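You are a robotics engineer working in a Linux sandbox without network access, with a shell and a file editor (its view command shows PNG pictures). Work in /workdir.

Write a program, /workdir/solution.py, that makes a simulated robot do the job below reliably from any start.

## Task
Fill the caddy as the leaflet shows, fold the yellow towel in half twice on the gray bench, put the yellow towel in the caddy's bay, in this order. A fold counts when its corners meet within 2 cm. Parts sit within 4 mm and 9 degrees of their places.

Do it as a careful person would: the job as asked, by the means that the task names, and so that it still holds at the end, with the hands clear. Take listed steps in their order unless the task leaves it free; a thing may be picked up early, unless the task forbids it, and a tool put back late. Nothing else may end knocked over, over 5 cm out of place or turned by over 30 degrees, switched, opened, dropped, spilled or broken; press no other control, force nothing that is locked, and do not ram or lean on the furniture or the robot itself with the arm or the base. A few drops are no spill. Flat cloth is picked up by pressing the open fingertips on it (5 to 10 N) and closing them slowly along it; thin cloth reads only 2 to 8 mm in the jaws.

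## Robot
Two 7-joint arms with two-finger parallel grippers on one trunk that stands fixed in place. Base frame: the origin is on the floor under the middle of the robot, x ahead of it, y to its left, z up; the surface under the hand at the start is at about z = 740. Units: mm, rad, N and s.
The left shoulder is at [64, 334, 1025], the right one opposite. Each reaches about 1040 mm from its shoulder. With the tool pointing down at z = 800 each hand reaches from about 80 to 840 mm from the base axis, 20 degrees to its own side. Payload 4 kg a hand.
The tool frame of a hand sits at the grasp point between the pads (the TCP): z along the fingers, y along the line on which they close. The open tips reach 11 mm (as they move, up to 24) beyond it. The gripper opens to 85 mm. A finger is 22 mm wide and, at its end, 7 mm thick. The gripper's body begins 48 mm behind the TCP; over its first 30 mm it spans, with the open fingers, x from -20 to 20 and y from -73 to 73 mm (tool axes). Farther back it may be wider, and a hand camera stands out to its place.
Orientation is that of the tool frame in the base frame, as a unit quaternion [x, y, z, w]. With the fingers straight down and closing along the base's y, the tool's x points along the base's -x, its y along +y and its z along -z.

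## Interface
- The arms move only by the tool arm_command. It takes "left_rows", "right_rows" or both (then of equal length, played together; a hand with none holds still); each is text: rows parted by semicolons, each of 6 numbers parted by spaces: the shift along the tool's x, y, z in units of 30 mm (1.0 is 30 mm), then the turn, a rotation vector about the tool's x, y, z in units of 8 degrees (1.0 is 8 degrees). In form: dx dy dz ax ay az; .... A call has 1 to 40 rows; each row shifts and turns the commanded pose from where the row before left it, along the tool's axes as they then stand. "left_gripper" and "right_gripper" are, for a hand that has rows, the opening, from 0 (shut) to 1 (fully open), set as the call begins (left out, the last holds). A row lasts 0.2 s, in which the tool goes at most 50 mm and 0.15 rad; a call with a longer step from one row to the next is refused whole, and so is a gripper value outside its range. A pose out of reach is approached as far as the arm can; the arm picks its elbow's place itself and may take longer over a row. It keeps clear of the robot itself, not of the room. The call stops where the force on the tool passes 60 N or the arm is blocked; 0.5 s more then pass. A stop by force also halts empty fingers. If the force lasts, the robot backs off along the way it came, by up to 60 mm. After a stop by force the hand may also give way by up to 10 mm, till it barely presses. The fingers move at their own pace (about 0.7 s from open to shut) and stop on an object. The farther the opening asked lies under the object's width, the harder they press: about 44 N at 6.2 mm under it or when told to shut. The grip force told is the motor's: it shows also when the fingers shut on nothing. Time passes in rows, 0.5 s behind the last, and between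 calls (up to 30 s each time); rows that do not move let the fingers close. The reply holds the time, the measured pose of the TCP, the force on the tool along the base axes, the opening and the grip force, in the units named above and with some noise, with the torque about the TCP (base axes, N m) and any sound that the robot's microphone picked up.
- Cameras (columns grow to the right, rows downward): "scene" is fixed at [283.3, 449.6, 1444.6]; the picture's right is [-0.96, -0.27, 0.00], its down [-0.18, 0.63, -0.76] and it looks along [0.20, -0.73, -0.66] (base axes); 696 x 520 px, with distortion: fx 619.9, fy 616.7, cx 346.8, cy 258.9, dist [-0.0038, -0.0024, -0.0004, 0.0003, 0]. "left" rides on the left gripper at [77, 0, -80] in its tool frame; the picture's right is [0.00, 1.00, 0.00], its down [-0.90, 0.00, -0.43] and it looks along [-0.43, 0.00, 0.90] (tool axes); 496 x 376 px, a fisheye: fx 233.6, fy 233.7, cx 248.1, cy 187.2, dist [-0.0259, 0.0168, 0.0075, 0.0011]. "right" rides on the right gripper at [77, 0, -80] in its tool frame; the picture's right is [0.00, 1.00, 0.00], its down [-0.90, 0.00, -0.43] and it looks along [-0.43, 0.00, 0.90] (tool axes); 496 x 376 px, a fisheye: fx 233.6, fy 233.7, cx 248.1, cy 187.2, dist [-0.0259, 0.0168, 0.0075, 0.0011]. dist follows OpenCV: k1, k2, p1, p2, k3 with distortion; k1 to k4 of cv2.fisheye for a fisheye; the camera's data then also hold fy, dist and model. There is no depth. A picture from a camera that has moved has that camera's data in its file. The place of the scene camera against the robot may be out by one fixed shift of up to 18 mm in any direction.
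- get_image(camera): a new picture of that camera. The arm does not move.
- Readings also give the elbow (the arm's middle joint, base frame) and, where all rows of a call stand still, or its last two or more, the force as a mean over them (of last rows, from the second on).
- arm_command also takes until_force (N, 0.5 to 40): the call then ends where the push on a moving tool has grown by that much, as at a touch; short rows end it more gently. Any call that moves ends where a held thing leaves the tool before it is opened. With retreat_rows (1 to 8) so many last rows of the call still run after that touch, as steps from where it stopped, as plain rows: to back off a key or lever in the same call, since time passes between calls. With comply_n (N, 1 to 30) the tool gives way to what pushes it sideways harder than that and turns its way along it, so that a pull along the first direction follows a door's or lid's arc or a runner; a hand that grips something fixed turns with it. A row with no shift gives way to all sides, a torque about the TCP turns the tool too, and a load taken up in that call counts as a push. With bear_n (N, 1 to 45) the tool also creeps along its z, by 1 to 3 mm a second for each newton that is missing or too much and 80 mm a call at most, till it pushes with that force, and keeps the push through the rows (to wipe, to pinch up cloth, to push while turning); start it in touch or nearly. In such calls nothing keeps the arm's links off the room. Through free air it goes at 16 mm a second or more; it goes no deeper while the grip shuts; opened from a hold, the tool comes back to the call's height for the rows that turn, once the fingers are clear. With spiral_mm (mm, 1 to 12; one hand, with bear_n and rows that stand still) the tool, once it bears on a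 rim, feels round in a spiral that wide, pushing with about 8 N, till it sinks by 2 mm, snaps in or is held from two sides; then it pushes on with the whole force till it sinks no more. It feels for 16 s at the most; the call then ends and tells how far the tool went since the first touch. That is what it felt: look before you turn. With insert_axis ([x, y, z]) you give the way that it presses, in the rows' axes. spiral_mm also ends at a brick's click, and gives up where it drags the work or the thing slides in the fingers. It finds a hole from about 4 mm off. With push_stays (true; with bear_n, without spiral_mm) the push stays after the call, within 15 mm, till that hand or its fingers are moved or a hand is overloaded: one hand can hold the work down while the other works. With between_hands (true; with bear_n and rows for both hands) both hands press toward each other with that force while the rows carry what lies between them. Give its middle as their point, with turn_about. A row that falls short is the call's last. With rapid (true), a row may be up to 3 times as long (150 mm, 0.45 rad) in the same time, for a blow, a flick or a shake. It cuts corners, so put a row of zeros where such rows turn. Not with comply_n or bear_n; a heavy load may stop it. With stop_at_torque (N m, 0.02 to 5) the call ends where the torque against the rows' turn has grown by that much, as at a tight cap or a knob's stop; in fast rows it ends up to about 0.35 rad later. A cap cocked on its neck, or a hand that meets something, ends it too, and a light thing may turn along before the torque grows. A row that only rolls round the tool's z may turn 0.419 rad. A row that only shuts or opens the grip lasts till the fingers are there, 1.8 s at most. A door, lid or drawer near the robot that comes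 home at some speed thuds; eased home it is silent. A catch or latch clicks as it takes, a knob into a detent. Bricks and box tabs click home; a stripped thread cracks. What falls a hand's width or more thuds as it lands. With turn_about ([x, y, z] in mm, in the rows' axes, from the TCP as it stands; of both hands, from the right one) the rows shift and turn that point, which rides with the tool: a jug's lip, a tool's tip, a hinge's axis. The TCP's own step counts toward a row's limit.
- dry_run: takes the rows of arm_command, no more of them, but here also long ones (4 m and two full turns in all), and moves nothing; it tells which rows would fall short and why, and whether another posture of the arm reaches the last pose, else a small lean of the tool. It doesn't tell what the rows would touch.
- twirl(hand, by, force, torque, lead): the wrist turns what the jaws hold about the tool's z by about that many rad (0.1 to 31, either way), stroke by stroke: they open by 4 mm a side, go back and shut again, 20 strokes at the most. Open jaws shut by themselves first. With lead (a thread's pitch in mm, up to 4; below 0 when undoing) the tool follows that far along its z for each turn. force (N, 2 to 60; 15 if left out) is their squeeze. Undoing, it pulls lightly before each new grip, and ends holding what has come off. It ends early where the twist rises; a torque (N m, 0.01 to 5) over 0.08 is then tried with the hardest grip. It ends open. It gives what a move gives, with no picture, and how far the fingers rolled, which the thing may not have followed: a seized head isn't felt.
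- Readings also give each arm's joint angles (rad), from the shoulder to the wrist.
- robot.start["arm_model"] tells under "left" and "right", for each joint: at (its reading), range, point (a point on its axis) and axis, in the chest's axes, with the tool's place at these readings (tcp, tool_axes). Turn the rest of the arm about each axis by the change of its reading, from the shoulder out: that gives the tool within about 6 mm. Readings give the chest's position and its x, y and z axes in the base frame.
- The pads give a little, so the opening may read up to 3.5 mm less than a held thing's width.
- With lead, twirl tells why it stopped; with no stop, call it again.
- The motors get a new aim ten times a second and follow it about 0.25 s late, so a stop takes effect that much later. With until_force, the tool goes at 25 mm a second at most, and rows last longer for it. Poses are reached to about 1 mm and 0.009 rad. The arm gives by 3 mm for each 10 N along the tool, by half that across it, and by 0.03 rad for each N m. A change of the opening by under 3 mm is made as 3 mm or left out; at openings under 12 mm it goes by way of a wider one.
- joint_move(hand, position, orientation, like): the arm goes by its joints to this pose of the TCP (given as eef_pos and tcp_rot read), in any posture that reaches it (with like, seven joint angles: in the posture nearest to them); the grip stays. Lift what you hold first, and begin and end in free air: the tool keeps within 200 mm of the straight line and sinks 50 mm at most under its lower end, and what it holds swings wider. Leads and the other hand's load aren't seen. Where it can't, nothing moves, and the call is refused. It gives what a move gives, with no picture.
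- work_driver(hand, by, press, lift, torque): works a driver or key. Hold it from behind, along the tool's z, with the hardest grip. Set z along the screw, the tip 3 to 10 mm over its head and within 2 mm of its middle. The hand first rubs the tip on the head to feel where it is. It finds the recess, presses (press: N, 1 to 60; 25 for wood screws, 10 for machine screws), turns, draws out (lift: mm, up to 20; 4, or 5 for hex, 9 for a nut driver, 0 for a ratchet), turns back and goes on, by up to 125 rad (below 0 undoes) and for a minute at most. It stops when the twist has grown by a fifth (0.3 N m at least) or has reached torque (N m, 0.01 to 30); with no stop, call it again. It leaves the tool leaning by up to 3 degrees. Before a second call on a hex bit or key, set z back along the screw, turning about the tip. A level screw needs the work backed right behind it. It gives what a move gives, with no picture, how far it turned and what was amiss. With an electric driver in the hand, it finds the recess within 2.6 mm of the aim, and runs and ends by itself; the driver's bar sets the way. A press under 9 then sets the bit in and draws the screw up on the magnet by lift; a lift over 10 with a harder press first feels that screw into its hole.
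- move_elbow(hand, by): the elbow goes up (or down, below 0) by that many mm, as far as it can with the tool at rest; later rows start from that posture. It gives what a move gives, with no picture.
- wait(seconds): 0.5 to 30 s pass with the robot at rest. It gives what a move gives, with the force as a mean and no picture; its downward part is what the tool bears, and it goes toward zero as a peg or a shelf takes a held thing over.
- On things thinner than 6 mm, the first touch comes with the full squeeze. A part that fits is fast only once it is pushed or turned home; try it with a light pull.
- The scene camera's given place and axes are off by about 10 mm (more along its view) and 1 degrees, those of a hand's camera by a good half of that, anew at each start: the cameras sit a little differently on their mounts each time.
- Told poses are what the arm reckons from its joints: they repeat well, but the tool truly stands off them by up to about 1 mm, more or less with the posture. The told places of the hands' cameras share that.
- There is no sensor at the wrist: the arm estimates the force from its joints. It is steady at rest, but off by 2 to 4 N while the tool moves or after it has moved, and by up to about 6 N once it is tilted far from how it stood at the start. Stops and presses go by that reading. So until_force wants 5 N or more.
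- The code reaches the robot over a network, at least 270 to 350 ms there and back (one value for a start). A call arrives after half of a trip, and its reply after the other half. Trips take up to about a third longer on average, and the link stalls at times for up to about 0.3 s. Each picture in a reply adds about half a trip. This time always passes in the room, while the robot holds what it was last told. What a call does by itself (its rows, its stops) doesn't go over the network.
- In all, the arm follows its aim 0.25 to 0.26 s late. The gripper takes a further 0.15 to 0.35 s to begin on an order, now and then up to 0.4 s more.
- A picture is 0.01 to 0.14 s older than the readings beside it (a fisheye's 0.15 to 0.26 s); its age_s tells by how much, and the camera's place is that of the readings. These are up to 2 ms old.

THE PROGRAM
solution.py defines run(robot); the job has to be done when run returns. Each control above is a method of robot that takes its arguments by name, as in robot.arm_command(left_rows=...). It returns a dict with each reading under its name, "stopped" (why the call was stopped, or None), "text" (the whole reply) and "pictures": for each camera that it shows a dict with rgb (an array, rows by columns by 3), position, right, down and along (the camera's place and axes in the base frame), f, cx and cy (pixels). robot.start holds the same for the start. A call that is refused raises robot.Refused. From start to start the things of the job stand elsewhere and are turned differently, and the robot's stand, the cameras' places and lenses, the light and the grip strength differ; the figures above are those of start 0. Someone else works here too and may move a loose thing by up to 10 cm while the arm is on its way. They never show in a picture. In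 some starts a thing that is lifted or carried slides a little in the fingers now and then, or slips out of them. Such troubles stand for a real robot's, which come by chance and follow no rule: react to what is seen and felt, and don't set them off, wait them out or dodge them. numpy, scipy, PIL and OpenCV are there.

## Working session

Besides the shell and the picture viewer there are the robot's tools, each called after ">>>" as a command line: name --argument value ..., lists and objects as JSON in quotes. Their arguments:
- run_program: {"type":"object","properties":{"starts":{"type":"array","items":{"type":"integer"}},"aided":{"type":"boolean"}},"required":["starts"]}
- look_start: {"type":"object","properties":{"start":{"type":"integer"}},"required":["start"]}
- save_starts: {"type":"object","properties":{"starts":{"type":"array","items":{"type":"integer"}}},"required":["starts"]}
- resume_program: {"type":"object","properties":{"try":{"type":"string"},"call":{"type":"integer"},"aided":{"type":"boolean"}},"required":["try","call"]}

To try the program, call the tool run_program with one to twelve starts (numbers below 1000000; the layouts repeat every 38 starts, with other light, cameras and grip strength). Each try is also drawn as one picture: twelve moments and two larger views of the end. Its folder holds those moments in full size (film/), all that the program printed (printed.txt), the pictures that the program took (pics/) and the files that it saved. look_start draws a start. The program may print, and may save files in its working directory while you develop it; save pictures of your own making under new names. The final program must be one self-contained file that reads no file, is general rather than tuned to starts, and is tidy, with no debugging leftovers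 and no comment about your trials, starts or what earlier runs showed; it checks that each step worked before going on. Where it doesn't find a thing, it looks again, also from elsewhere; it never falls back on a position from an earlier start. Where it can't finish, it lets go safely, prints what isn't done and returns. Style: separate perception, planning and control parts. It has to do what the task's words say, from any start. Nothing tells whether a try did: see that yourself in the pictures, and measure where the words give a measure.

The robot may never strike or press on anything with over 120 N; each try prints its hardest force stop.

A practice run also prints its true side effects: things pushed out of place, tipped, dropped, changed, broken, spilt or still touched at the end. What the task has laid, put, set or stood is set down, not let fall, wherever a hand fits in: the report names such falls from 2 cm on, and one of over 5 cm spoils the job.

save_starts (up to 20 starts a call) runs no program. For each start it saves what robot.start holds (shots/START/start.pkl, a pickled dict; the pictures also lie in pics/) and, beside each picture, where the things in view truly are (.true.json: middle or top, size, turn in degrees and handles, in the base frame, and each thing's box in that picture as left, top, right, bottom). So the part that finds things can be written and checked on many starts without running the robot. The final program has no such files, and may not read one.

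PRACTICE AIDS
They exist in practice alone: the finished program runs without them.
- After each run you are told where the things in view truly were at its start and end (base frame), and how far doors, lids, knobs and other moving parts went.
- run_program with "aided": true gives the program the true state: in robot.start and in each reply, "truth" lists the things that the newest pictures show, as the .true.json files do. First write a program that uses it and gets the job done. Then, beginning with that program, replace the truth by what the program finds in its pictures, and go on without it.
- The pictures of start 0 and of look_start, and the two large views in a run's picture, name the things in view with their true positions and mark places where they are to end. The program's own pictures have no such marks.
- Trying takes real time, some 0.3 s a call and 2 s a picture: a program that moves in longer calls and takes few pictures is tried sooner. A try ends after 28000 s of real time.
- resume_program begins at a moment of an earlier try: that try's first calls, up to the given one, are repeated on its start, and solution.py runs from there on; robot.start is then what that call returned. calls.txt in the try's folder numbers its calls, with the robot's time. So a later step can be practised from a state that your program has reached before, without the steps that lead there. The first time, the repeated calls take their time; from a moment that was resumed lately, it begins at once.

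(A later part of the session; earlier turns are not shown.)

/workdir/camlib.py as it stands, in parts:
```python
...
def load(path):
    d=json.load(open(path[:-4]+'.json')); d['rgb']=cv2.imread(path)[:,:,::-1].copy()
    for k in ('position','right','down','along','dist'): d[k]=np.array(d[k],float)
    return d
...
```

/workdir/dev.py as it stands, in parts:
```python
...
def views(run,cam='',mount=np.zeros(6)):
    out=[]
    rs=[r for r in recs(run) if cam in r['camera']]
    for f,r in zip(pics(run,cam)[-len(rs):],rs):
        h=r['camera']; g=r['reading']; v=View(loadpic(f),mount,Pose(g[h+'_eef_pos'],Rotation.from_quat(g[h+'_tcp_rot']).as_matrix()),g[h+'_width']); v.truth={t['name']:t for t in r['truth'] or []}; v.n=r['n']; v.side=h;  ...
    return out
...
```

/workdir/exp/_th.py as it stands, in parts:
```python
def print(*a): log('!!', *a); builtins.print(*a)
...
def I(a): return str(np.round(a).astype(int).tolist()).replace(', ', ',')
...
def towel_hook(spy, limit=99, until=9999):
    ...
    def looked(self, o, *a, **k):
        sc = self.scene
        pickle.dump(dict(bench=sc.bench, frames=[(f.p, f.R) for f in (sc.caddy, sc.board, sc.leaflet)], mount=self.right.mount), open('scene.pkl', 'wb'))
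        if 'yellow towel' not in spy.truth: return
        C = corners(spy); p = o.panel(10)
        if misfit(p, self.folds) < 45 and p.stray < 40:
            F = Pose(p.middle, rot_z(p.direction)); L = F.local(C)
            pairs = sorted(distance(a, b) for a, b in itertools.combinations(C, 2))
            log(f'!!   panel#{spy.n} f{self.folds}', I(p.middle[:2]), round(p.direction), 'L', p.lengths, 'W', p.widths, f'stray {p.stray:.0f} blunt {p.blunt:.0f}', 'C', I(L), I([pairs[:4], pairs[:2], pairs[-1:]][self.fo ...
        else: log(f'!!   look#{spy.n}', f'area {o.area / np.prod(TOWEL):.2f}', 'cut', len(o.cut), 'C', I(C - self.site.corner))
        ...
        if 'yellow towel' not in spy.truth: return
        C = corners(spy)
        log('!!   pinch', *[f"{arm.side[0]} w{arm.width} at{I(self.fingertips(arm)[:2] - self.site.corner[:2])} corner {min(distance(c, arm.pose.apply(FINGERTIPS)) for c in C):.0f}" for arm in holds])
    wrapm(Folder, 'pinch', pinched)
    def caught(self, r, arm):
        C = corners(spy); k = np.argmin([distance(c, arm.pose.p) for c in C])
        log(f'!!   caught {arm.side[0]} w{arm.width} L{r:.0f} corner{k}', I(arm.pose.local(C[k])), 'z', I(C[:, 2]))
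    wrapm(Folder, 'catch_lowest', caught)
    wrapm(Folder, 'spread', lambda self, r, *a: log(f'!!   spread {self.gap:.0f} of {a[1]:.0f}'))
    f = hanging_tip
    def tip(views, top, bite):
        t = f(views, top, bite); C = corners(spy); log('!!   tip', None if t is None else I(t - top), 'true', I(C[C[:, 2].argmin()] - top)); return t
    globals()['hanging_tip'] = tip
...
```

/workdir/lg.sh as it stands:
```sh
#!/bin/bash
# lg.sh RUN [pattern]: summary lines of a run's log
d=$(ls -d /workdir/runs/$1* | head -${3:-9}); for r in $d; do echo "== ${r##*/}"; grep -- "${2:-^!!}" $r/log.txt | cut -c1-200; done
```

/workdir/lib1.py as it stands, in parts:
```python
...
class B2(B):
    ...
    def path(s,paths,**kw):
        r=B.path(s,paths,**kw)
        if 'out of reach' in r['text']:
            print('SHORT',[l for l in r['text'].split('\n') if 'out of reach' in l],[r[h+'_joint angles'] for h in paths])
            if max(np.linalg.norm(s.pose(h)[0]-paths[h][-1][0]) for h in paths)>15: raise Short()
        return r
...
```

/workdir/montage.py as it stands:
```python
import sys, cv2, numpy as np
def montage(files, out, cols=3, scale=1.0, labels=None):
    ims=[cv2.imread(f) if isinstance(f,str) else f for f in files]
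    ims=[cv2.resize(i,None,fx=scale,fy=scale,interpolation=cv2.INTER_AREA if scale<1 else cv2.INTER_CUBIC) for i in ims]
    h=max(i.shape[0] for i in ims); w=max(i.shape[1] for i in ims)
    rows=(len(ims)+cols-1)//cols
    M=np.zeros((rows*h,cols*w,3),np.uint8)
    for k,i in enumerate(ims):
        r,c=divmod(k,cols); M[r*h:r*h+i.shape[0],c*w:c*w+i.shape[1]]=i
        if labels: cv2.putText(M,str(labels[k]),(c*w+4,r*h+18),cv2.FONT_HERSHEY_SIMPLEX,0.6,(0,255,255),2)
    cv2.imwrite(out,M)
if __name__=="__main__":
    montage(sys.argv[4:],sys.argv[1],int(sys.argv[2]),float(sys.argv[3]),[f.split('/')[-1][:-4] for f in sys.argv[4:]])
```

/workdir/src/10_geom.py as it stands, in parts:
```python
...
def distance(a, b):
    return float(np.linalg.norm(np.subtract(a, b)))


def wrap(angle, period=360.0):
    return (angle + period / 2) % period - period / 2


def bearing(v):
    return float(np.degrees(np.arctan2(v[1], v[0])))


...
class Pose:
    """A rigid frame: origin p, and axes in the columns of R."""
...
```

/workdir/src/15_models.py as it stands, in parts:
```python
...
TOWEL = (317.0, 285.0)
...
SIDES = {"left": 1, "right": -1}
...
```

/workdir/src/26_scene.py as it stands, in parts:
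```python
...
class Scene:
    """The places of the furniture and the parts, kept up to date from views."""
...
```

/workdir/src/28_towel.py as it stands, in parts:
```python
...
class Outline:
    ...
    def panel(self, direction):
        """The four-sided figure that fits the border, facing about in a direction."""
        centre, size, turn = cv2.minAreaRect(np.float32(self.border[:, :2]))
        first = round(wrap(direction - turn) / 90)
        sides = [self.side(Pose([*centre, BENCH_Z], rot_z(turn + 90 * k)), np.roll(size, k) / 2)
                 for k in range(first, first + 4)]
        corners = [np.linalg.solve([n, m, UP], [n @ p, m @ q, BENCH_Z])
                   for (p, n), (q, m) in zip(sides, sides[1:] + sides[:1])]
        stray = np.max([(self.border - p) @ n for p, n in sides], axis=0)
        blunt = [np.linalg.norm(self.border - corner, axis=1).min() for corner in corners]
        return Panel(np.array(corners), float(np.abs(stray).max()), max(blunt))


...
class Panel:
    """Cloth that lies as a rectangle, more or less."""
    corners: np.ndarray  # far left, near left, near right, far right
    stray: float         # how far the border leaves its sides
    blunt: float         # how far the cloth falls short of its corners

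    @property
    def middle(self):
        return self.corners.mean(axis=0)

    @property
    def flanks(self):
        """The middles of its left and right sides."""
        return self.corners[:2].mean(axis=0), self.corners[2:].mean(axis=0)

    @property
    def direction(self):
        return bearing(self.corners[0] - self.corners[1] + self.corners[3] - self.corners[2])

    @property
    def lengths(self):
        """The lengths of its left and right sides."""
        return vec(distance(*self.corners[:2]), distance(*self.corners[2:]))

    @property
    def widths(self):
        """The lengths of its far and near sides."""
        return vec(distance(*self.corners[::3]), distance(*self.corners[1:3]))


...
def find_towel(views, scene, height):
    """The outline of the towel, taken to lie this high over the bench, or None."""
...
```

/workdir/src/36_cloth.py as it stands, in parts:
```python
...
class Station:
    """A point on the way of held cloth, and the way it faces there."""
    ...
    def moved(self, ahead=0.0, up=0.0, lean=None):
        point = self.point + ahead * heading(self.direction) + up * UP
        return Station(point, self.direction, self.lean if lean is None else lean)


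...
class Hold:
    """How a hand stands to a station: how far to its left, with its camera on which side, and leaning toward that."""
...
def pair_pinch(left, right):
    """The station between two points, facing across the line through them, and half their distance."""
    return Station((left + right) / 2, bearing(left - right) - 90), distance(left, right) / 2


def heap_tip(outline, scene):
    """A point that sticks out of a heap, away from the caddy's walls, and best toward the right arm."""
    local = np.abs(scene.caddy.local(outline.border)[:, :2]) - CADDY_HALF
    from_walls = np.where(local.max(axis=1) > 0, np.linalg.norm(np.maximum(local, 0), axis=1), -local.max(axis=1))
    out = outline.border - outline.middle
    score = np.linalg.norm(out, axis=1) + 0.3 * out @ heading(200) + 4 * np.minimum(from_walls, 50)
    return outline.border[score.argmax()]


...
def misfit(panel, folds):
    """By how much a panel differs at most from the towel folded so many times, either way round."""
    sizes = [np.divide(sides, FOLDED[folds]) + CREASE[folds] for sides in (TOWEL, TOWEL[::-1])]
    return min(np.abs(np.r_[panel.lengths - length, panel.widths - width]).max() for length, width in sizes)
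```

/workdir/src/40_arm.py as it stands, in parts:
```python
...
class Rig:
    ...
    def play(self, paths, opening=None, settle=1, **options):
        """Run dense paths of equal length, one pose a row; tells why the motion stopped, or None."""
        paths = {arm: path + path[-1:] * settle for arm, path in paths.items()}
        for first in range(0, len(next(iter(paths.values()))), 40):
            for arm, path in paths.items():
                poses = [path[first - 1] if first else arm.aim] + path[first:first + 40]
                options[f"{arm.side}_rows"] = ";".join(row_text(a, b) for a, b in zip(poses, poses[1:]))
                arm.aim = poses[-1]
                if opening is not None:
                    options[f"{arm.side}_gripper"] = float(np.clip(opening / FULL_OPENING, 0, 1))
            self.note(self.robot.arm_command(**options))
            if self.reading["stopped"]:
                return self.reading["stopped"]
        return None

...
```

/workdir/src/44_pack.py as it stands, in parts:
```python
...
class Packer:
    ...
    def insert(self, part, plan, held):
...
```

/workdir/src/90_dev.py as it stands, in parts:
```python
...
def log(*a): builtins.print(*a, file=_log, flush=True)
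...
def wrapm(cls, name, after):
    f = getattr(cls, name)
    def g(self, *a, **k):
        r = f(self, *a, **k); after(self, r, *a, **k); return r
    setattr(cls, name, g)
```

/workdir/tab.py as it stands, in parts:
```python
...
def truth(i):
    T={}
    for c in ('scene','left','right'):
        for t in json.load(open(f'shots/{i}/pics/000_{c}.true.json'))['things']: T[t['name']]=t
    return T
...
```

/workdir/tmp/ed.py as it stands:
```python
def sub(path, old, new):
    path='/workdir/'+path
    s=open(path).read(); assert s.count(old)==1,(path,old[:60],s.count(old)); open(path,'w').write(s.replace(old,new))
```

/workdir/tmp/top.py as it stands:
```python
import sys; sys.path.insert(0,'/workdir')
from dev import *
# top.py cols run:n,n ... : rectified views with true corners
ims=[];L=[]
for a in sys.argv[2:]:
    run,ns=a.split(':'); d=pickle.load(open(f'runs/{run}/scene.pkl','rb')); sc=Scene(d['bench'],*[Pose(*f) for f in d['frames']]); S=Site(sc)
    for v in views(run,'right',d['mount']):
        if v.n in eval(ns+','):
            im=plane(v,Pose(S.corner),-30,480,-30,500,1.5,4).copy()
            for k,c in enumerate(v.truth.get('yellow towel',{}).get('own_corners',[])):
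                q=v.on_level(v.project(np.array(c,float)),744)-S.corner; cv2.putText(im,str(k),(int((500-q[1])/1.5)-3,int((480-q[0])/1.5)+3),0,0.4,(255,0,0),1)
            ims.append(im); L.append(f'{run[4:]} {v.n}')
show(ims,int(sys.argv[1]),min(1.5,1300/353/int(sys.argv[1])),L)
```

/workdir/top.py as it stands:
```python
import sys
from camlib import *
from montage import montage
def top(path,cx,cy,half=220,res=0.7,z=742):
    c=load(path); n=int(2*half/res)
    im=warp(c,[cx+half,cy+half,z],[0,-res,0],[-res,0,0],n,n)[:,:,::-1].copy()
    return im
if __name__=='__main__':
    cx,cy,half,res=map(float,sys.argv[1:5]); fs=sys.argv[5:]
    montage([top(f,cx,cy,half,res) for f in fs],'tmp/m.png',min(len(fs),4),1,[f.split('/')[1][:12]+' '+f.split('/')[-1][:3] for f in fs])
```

```bash
cd /workdir; ./lg.sh 038
```

```text
== 038_start20
!!   look#20 area 0.23 cut 0 C [[166,-20,1],[132,57,28],[265,-7,1],[258,-115,1]]
!! STEP open_out #20 t44.9
!!   pinch r w2.4 at[144,44] corner 18
!!   tip [-21,31,-366] true [-21,47,-389]
!!   caught l w2.0 L367 corner3 [18,0,32] z [1139,1386,1113,1008]
!!   tip [-6,-82,-303] true [-5,-88,-327]
!!   caught r w2.4 L311 corner1 [22,1,-2] z [1160,1072,1194,1376]
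!!   spread 416 of 426
!!   look#54 area 0.50 cut 66 C [[110,183,4],[330,9,20],[144,234,2],[290,429,6]]
!!   pinch r w2.0 at[130,190] corner 19
!!   spread 281 of 301
!!   look#69 area 0.70 cut 0 C [[331,12,21],[56,74,1],[143,188,1],[302,314,27]]
!! STEP open_out #69 t162.3
!!   pinch r w2.0 at[78,87] corner 9
!!   tip [-46,11,-354] true [-40,41,-377]
!!   caught l w1.6 L357 corner3 [16,0,19] z [1134,1394,1155,1025]
!!   tip [0,-49,-307] true [1,-34,-330]
!!   caught r w2.4 L308 corner1 [12,17,42] z [1148,1075,1181,1379]
!!   spread 413 of 426
!!   look#103 area 0.52 cut 68 C [[101,196,1],[310,5,17],[159,218,2],[290,423,16]]
!!   pinch r w2.0 at[121,200] corner 12
!!   spread 277 of 296
!!   look#117 area 0.83 cut 0 C [[331,11,4],[50,73,1],[131,228,11],[395,304,9]]
!! STEP lay_anew #117 t278.4
!!   pinch l w2.0 at[121,281] corner 54 r w2.4 at[65,85] corner 7
!!   look#130 area 0.81 cut 0 C [[83,9,1],[355,21,18],[302,194,2],[133,301,7]]
!! STEP lay_anew #130 t314.9
!!   pinch l w3.2 at[124,278] corner 26 r w1.6 at[96,24] corner 15
!!   look#143 area 0.78 cut 0 C [[355,5,17],[87,44,1],[127,228,1],[350,308,22]]
!! FAILED 
== 038_start21
!!   look#20 area 0.21 cut 0 C [[217,44,1],[201,127,26],[326,36,1],[277,-47,1]]
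!! STEP open_out #20 t46.6
!!   pinch r w2.4 at[216,115] corner 25
!!   tip [13,35,-319] true [8,57,-380]
!!   caught l w2.8 L320 corner2 [-48,-3,29] z [1154,1381,1122,1017]
!!   tip [-12,-74,-258] true [-7,-68,-286]
!!   caught r w2.4 L265 corner1 [25,-4,12] z [1200,1112,1259,1339]
!!   tip [-38,52,-315] true [-21,39,-344]
!!   caught l w2.4 L319 corner3 [22,0,27] z [1225,1371,1145,1058]
!!   spread 411 of 426
!!   look#65 area 0.45 cut 70 C [[150,177,1],[288,60,1],[129,254,1],[290,431,9]]
!! towel: the fingers did not catch it
!!   look#79 area 0.24 cut 0 C [[175,166,1],[302,24,3],[139,240,2],[295,122,27]]
!! STEP open_out #79 t191.4
!!   pinch l w2.4 at[166,235] corner 18
!!   tip [-11,23,-306] true [-24,29,-333]
!!   caught r w1.8 L309 corner0 [25,0,18] z [1065,1137,1357,1214]
!!   tip [-35,-2,-303] true [-29,1,-332]
!!   caught l w2.1 L305 corner2 [26,5,39] z [1371,1208,1065,1225]
!!   spread 407 of 426
!!   look#114 area 0.36 cut 36 C [[287,8,1],[164,220,1],[295,434,1],[179,239,2]]
!!   pinch r w1.8 at[176,246] corner 6
!!   spread 217 of 229
!!   look#130 area 0.76 cut 0 C [[97,29,5],[365,39,12],[354,296,1],[203,325,4]]
!! STEP lay_anew #130 t313.8
!!   pinch l w5.6 at[212,307] corner 8 r w3.5 at[111,42] corner 15
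!! towel: the hands did not get it to its place: stopped in row 4 (left hand): the held thing left the tool; the commanded pose is now the measured one
!!   look#145 area 0.45 cut 0 C [[244,147,52],[263,73,12],[350,293,1],[194,307,12]]
!! FAILED 
== 038_start7
!!   look#20 area 0.25 cut 0 C [[216,110,3],[166,172,24],[331,68,1],[309,3,8]]
!! STEP open_out #20 t45.2
!!   pinch r w4.8 at[186,157] corner 11
!!   tip [-37,32,-348] true [-38,46,-371]
!!   caught l w2.5 L351 corner3 [15,0,32] z [1149,1405,1143,1030]
!!   tip [22,-64,-315] true [31,-73,-337]
!!   caught r w2.1 L319 corner1 [26,-9,10] z [1168,1055,1174,1379]
!!   spread 414 of 426
!!   look#54 area 0.40 cut 79 C [[168,219,1],[301,21,7],[138,215,3],[290,426,6]]
!!   pinch r w2.1 at[158,224] corner 8
!!   spread 249 of 258
!!   look#68 area 0.88 cut 0 C [[130,348,2],[66,61,1],[376,31,9],[345,309,11]]
!! STEP lay_anew #68 t166.4
!!   pinch l w2.1 at[140,334] corner 2 r w1.5 at[81,76] corner 16
!!   panel#81 f0 [543,87] 4 L [315.4 292.4] W [291.4 292.8] stray 12 blunt 17 C [[163,142,1],[129,-135,9],[-145,-149,7],[-155,146,3]] [274,280,295,318]
!! STEP lay_anew #81 t199.4
!! towel: the fingers did not catch it
!!   look#95 area 0.59 cut 0 C [[354,288,1],[297,9,15],[281,154,42],[61,273,23]]
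!! STEP open_out #95 t235.1
!!   pinch l w1.5 at[74,267] corner 12
!!   tip [-34,-28,-303] true [-22,-73,-328]
!!   caught r w1.5 L305 corner1 [33,-22,-30] z [1142,1063,1164,1402]
!!   tip [-18,45,-276] true [-11,49,-302]
!!   caught l w2.5 L278 corner3 [23,-4,7] z [1188,1375,1204,1097]
!!   spread 361 of 426
!!   look#130 area 0.53 cut 48 C [[131,165,4],[363,-4,1],[181,168,2],[286,405,29]]
!!   pinch r w2.1 at[149,173] corner 14
!!   spread 263 of 281
!!   look#144 area 0.89 cut 0 C [[371,25,5],[100,62,2],[154,366,11],[350,316,6]]
!! FAILED 
== 038_start8
!!   look#20 area 0.24 cut 0 C [[258,30,1],[224,113,17],[349,18,28],[352,-55,1]]
!! STEP open_out #20 t46.0
!!   pinch r w3.6 at[245,98] corner 12
!!   tip [-36,25,-354] true [-42,33,-374]
!!   caught l w1.1 L357 corner3 [18,0,-12] z [1151,1405,1138,1025]
!!   tip [-9,-48,-303] true [3,-61,-323]
!!   caught r w2.1 L305 corner1 [21,0,10] z [1186,1071,1170,1380]
!!   spread 416 of 426
!!   look#54 area 0.43 cut 75 C [[165,226,1],[293,46,1],[135,207,1],[290,425,49]]
!!   pinch r w1.5 at[157,217] corner 13
!!   spread 245 of 264
!!   look#68 area 0.82 cut 0 C [[165,381,6],[57,106,1],[316,39,24],[347,311,5]]
!! STEP lay_anew #68 t161.7
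!!   pinch l w3.6 at[173,365] corner 14 r w2.1 at[74,117] corner 4
!!   panel#81 f0 [610,60] 6 L [313.9 289.9] W [290.  295.1] stray 5 blunt 5 C [[158,146,1],[140,-131,12],[-143,-146,8],[-159,147,2]] [278,284,293,317]
!! STEP lay_anew #81 t194.5
!! towel: the fingers did not catch it
!!   look#95 area 0.54 cut 0 C [[357,283,1],[268,16,12],[297,149,38],[59,248,19]]
!! STEP open_out #95 t226.2
!!   pinch l w3.6 at[84,242] corner 9
!!   tip [-24,-48,-325] true [-15,-48,-338]
!!   caught r w2.1 L326 corner1 [18,-11,0] z [1144,1055,1186,1391]
!!   tip [-2,65,-291] true [-4,55,-312]
!!   caught l w2.5 L295 corner3 [9,0,20] z [1182,1380,1227,1095]
!!   spread 411 of 426
!!   look#130 area 0.58 cut 74 C [[127,212,2],[350,25,1],[210,216,1],[290,417,15]]
!!   pinch r w0.8 at[146,218] corner 13
!!   spread 257 of 268
!!   look#144 area 0.83 cut 0 C [[331,30,3],[100,66,14],[166,367,1],[341,284,20]]
!! FAILED 
```

```bash
cd /workdir; python3 tmp/top.py 4 038_start20:54,69,117,130,143 038_start21:65,114,130 038_start7:54,68,81,144 038_start8:54,68,81,144
```

```text
(no output)
```

View /workdir/tmp/m.png

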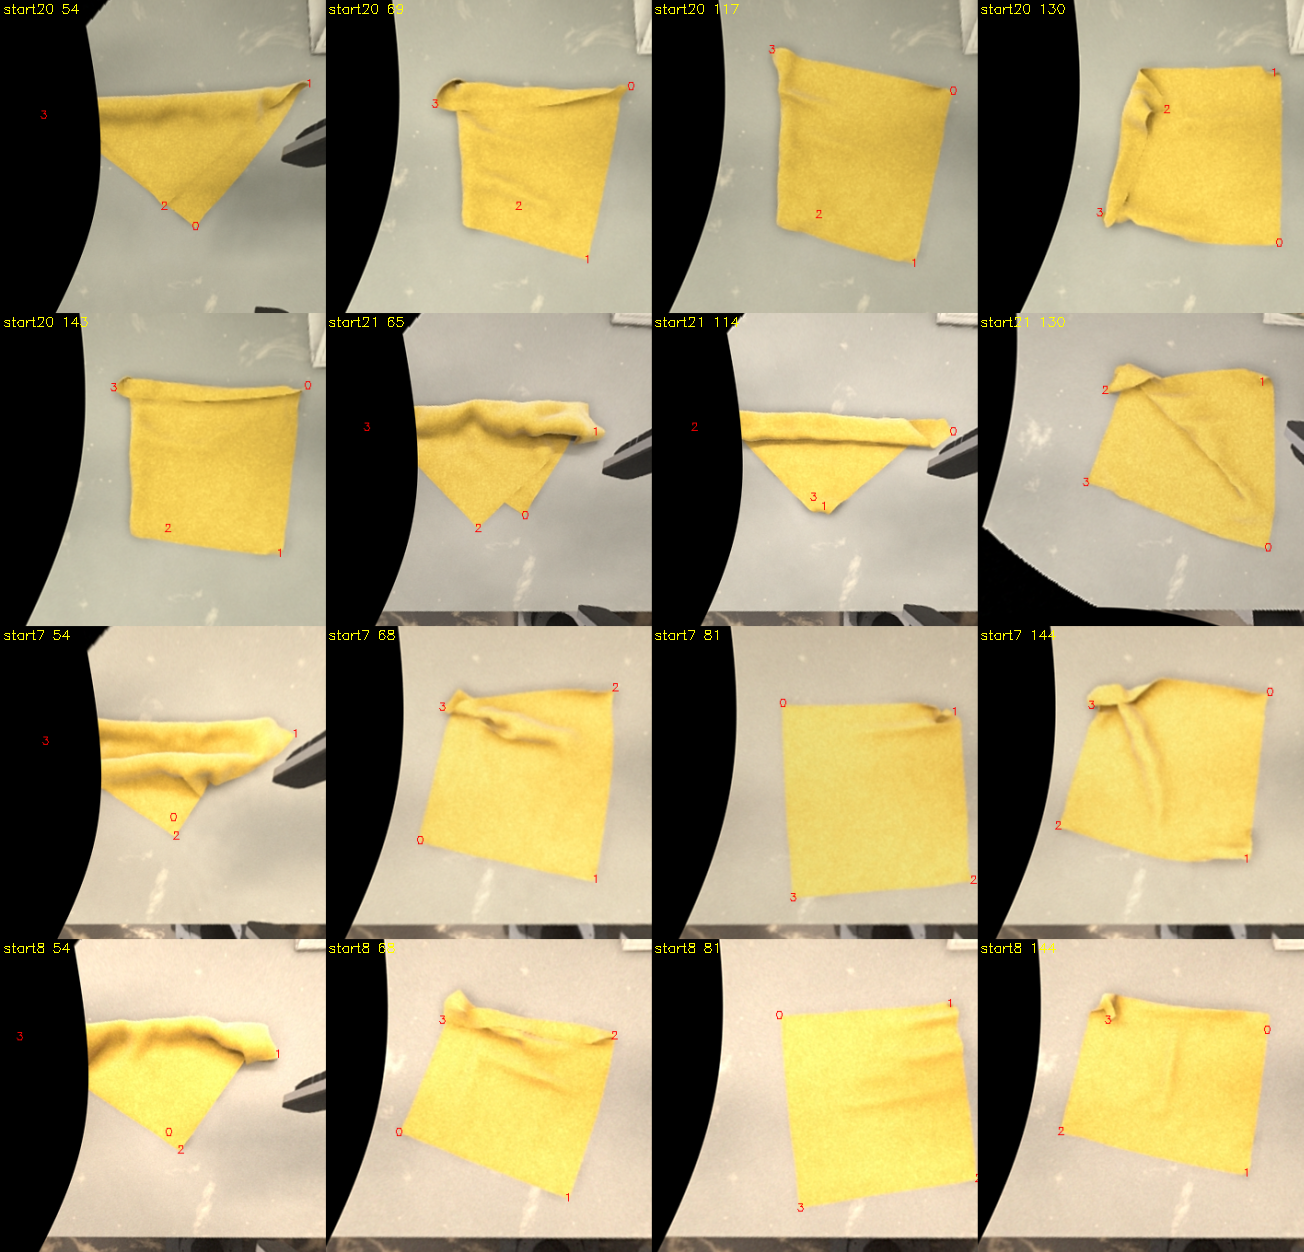

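```bash
cd /workdir; f(){ sed 's/ q\[[^]]*\]//g; s/arm_c//; s/_gripper//g' | cut -c1-190; }; for s in 7 8; do sed -n '/look#68/,/did not catch/p' runs/038_start$s/log.txt | grep -v '^!!' | sed -n '5,10p;17,22p' | f; done; grep -B3 'did not catch' runs/038_start21/log.txt | f
```

```text
  #73  t177.8 r513 l[483.  285.4 765.4] F[-0.5  0.1  7.4] w28.3/1 r[422.2  24.6 764.3] F[-0.2 -0.1  7.4] w28.3/1 {'bear_n': 7} 
  #74  t180.2 r524 l[482.3 284.7 766.1] F[-0.8 -2.6  8.1] w2.1/36 r[423.   26.4 765.1] F[2.1 2.4 7. ] w1.5/42 {'bear_n': 7, 'left': 0.0, 'right': 0.0} 
  #75  t189.1 r566 l[663.9 241.7 776.2] F[-0.3 -0.6 -0.4] w0.8/32 r[663.  -27.6 770.6] F[ 0.2  0.8 -1.6] w1.5/41  
  #76  t190.4 r571 l[688.5 241.7 773.4] F[-1.4  0.2  1.3] w0.8/32 r[687.6 -27.7 767.3] F[ 2.   0.1 -0.3] w1.5/41  
  #77  t191.8 r577 l[688.3 241.4 772.2] F[-0.6 -0.4 -0.2] w27.9/0 r[687.8 -27.6 766.9] F[ 3.   0.  -0.6] w27.6/0 {'left': 0.33, 'right': 0.33} 
  #78  t194.1 r581 l[688.7 241.9 867.9] F[-0.1  1.  -0.8] w27.9/0 r[688.5 -27.4 861.3] F[ 1.1  2.  -2.1] w27.6/0  
  #85  t209.0 r598 l[391.6 210.1 772.1] F[-1.9 -0.9  0.6] w27.9/0 r[417.1 -56.2 771.3] F[ 0.7 -0.2 -2. ] w27.9/0 {'until_force': 10} 
  #86  t211.1 r603 l[392.1 209.9 765.5] F[-0.7  0.8  6.1] w27.9/0 r[419.2 -55.8 764.3] F[ 2.6 -3.   7.1] w28.9/1 {'bear_n': 7} 
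  #87  t217.1 r624 l[392.9 209.6 765.7] F[-0.7 -1.4  6.8] w0.0/34 r[420.1 -55.4 765.3] F[2.2 2.2 6.3] w2.5/12 {'bear_n': 7, 'left': 0.0, 'right': 0.0} 
  #73  t173.1 r495 l[566.3 292.3 765. ] F[-1.2 -0.4  7.1] w28.9/1 r[466.6  44.  764.8] F[-2.  -0.1  7.2] w27.9/1 {'bear_n': 7} 
  #74  t175.0 r504 l[567.  293.6 769.4] F[-0.7  2.3  8.7] w3.6/27 r[467.5  44.7 765.5] F[-1.   1.5  7.2] w2.1/27 {'bear_n': 7, 'left': 0.0, 'right': 0.0} 
  #75  t183.8 r539 l[696.2 217.2 790.7] F[ 0.9 -1.5 -0.5] w1.5/27 r[697.5 -50.4 790.4] F[ 0.   1.2 -1.1] w2.1/26  
  #76  t185.3 r545 l[738.7 216.5 771.5] F[-1.1 -0.6  4. ] w1.5/27 r[737.9 -50.4 768.8] F[-1.1  1.6  0.5] w2.1/27  
  #77  t186.7 r550 l[738.4 217.1 769.4] F[-0.9  0.9  0.6] w27.6/0 r[738.4 -51.5 768.7] F[-0.8 -0.3  0. ] w27.9/0 {'left': 0.33, 'right': 0.33} 
  #78  t189.2 r557 l[738.7 216.5 862.5] F[-1.8  0.7  0.3] w27.6/0 r[734.2 -52.3 863.1] F[ 1.2  0.6 -1.9] w27.9/0  
  #85  t204.2 r579 l[448.6 174.7 771.2] F[ 1.  -1.  -0.8] w27.6/0 r[492.5 -89.3 771.5] F[-1.   1.3 -0.2] w27.6/0 {'until_force': 10} 
  #86  t206.3 r583 l[449.  174.5 765.2] F[-1.4 -0.6  6.8] w27.9/0 r[493.8 -88.7 765. ] F[-1.5 -0.2  6.5] w27.9/0 {'bear_n': 7} 
  #87  t208.2 r589 l[449.3 174.2 765.7] F[0.7 0.9 5.3] w0.0/22 r[494.3 -87.4 765.5] F[0.4 1.5 6.7] w2.1/26 {'bear_n': 7, 'left': 0.0, 'right': 0.0} 
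  #68  t162.7 r493 r[540.5 320.  770.4] F[ 0.  -1.8  1.5] w28.3/0 {'until_force': 10} 
  #69  t164.8 r503 r[541.6 322.1 768.6] F[ 0.  -2.   5.8] w28.3/0 {'bear_n': 7} 
  #70  t167.1 r512 r[541.8 323.1 766.9] F[ 0.4 -0.6  6.9] w0.0/28 {'bear_n': 7, 'right': 0.0} 
!! towel: the fingers did not catch it
```

```bash
cd /workdir; python3 - <<'E'
import sys; sys.path.insert(0,'tmp')
from ed import sub
f='src/28_towel.py'
sub(f,'''        stray = np.max([(self.border - p) @ n for p, n in sides], axis=0)
        blunt = [np.linalg.norm(self.border - corner, axis=1).min() for corner in corners]
        return Panel(np.array(corners), float(np.abs(stray).max()), max(blunt))
''','''        beyond = np.array([(self.border - p) @ n for p, n in sides[1:] + sides[:1]])
        strays = np.where(beyond == beyond.max(axis=0), np.abs(beyond), 0).max(axis=1)
        tips = self.border[np.linalg.norm(self.border - np.array(corners)[:, None], axis=2).argmin(axis=1)]
        return Panel(np.array(corners), tips, strays)
''')
sub(f,'''    stray: float         # how far the border leaves its sides
    blunt: float         # how far the cloth falls short of its corners
''','''    tips: np.ndarray     # the points of the border that are nearest to them
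    strays: np.ndarray   # how far the border leaves the side that follows each corner

    @property
    def blunts(self):
        """How far the cloth falls short of each corner."""
        return np.linalg.norm(self.tips - self.corners, axis=1)
''')
f='src/36_cloth.py'
sub(f,'''def heap_tip(''','''def hem_pinches(panel):
    """For each side of a spread towel: its flaw, the station and holds for its ends, and the towel's length from it."""
    for a, b in ((0, 1), (1, 2), (2, 3), (3, 0)):
        inward = -1 if b == 0 else 1
        edge, half = pair_pinch(*panel.tips[[a, b][::inward]])
        misses = np.abs(np.subtract(TOWEL, 2 * half + 3))
        flaw = misses.min() + panel.strays[a] + panel.blunts[[a, b]].sum() / 2 + abs(edge.direction) / 30
        facing = -90 if wrap(edge.direction) > 30 else 90
        holds = {side: Hold(sign * (half - 12), facing) for side, sign in SIDES.items()}
        yield flaw, edge.moved(9 * inward, lean=2 * inward), holds, TOWEL[misses.argmax()]


def heap_tip(''')
sub(f,"return Station((left + right) / 2, bearing(left - right) - 90)","return Station((left + right) / 2, wrap(bearing(left - right) - 90))")
sub(f,"if wrap(edge.direction) > 30","if edge.direction > 30")
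sub('exp/_th.py',"if misfit(p, self.folds) < 45 and p.stray < 40:","if misfit(p, self.folds) < 45 and p.strays.max() < 40:")
sub('exp/_th.py',"f'stray {p.stray:.0f} blunt {p.blunt:.0f}'","'stray', I(p.strays), 'blunt', I(p.blunts)")
sub('exp/_th.py',"    wrapm(Folder, 'spread', lambda self, r, *a: log(f'!!   spread {self.gap:.0f} of {a[1]:.0f}'))\n","")
E
cat > tmp/hem.py <<'E'
import sys; sys.path.insert(0,'/workdir')
from dev import *
for a in sys.argv[1:]:
    run,ns=a.split(':'); d=pickle.load(open(f'runs/{run}/scene.pkl','rb')); sc=Scene(d['bench'],*[Pose(*f) for f in d['frames']])
    V=views(run,'right',d['mount'])
    for k,v in enumerate(V):
        if v.n in eval(ns+','):
            o=find_towel([v] if V[k-1].n<v.n-2 else V[k-1:k+1],sc,3); p=o.panel(10); C=np.array(v.truth['yellow towel']['own_corners'])
            print(run,v.n,'tip err',[round(min(distance(t[:2],c[:2]) for c in C)) for t in p.tips],'flaw',[round(h[0]) for h in hem_pinches(p)],'len',[round(2*pair_pinch(p.tips[k],p.tips[(k+1)%4])[1]) for k in range(4)],p.strays.round(),p.blunts.round())
E
python3 tmp/hem.py 038_start20:69,117,130,143 038_start21:130 038_start7:68,81,144 038_start8:68,81,144
```

```text
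038_start20 69 tip err [60, 91, 4, 15] flaw [140, 106, 40, 49] len [194, 223, 288, 252] [45. 34. 16. 12.] [ 8.  1. 24.  6.]
038_start20 117 tip err [10, 69, 2, 2] flaw [68, 86, 42, 37] len [237, 240, 288, 295] [13. 31. 17. 15.] [12.  1. 25.  7.]
038_start20 130 tip err [65, 27, 3, 11] flaw [89, 40, 48, 88] len [220, 270, 280, 238] [16. 14. 20. 26.] [ 7.  8. 19. 27.]
038_start20 143 tip err [16, 62, 1, 6] flaw [112, 63, 39, 32] len [205, 250, 270, 282] [25. 20. 13. 22.] [13.  2. 17.  7.]
038_start21 130 tip err [57, 30, 3, 26] flaw [113, 23, 53, 72] len [206, 282, 253, 245] [30. 10. 10. 32.] [ 4.  3. 20.  1.]
038_start7 68 tip err [46, 3, 3, 3] flaw [76, 31, 23, 55] len [249, 292, 308, 238] [31.  9.  7.  7.] [ 2. 13. 10.  5.]
038_start7 81 tip err [6, 2, 4, 3] flaw [11, 14, 31, 26] len [312, 290, 277, 278] [ 3.  3. 12. 12.] [ 4.  2.  3. 17.]
038_start7 144 tip err [34, 2, 1, 5] flaw [74, 38, 51, 39] len [238, 309, 271, 273] [19. 18. 18. 17.] [ 7. 10. 21. 18.]
038_start8 68 tip err [53, 2, 4, 13] flaw [78, 23, 23, 64] len [242, 295, 274, 249] [26.  4.  6. 21.] [12.  5.  6.  7.]
038_start8 81 tip err [4, 4, 2, 11] flaw [12, 15, 12, 12] len [311, 292, 284, 285] [3. 2. 4. 5.] [2. 3. 2. 5.]
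038_start8 144 tip err [41, 4, 3, 26] flaw [84, 19, 32, 27] len [222, 306, 263, 274] [12.  5.  5. 11.] [14.  5.  8.  3.]
```

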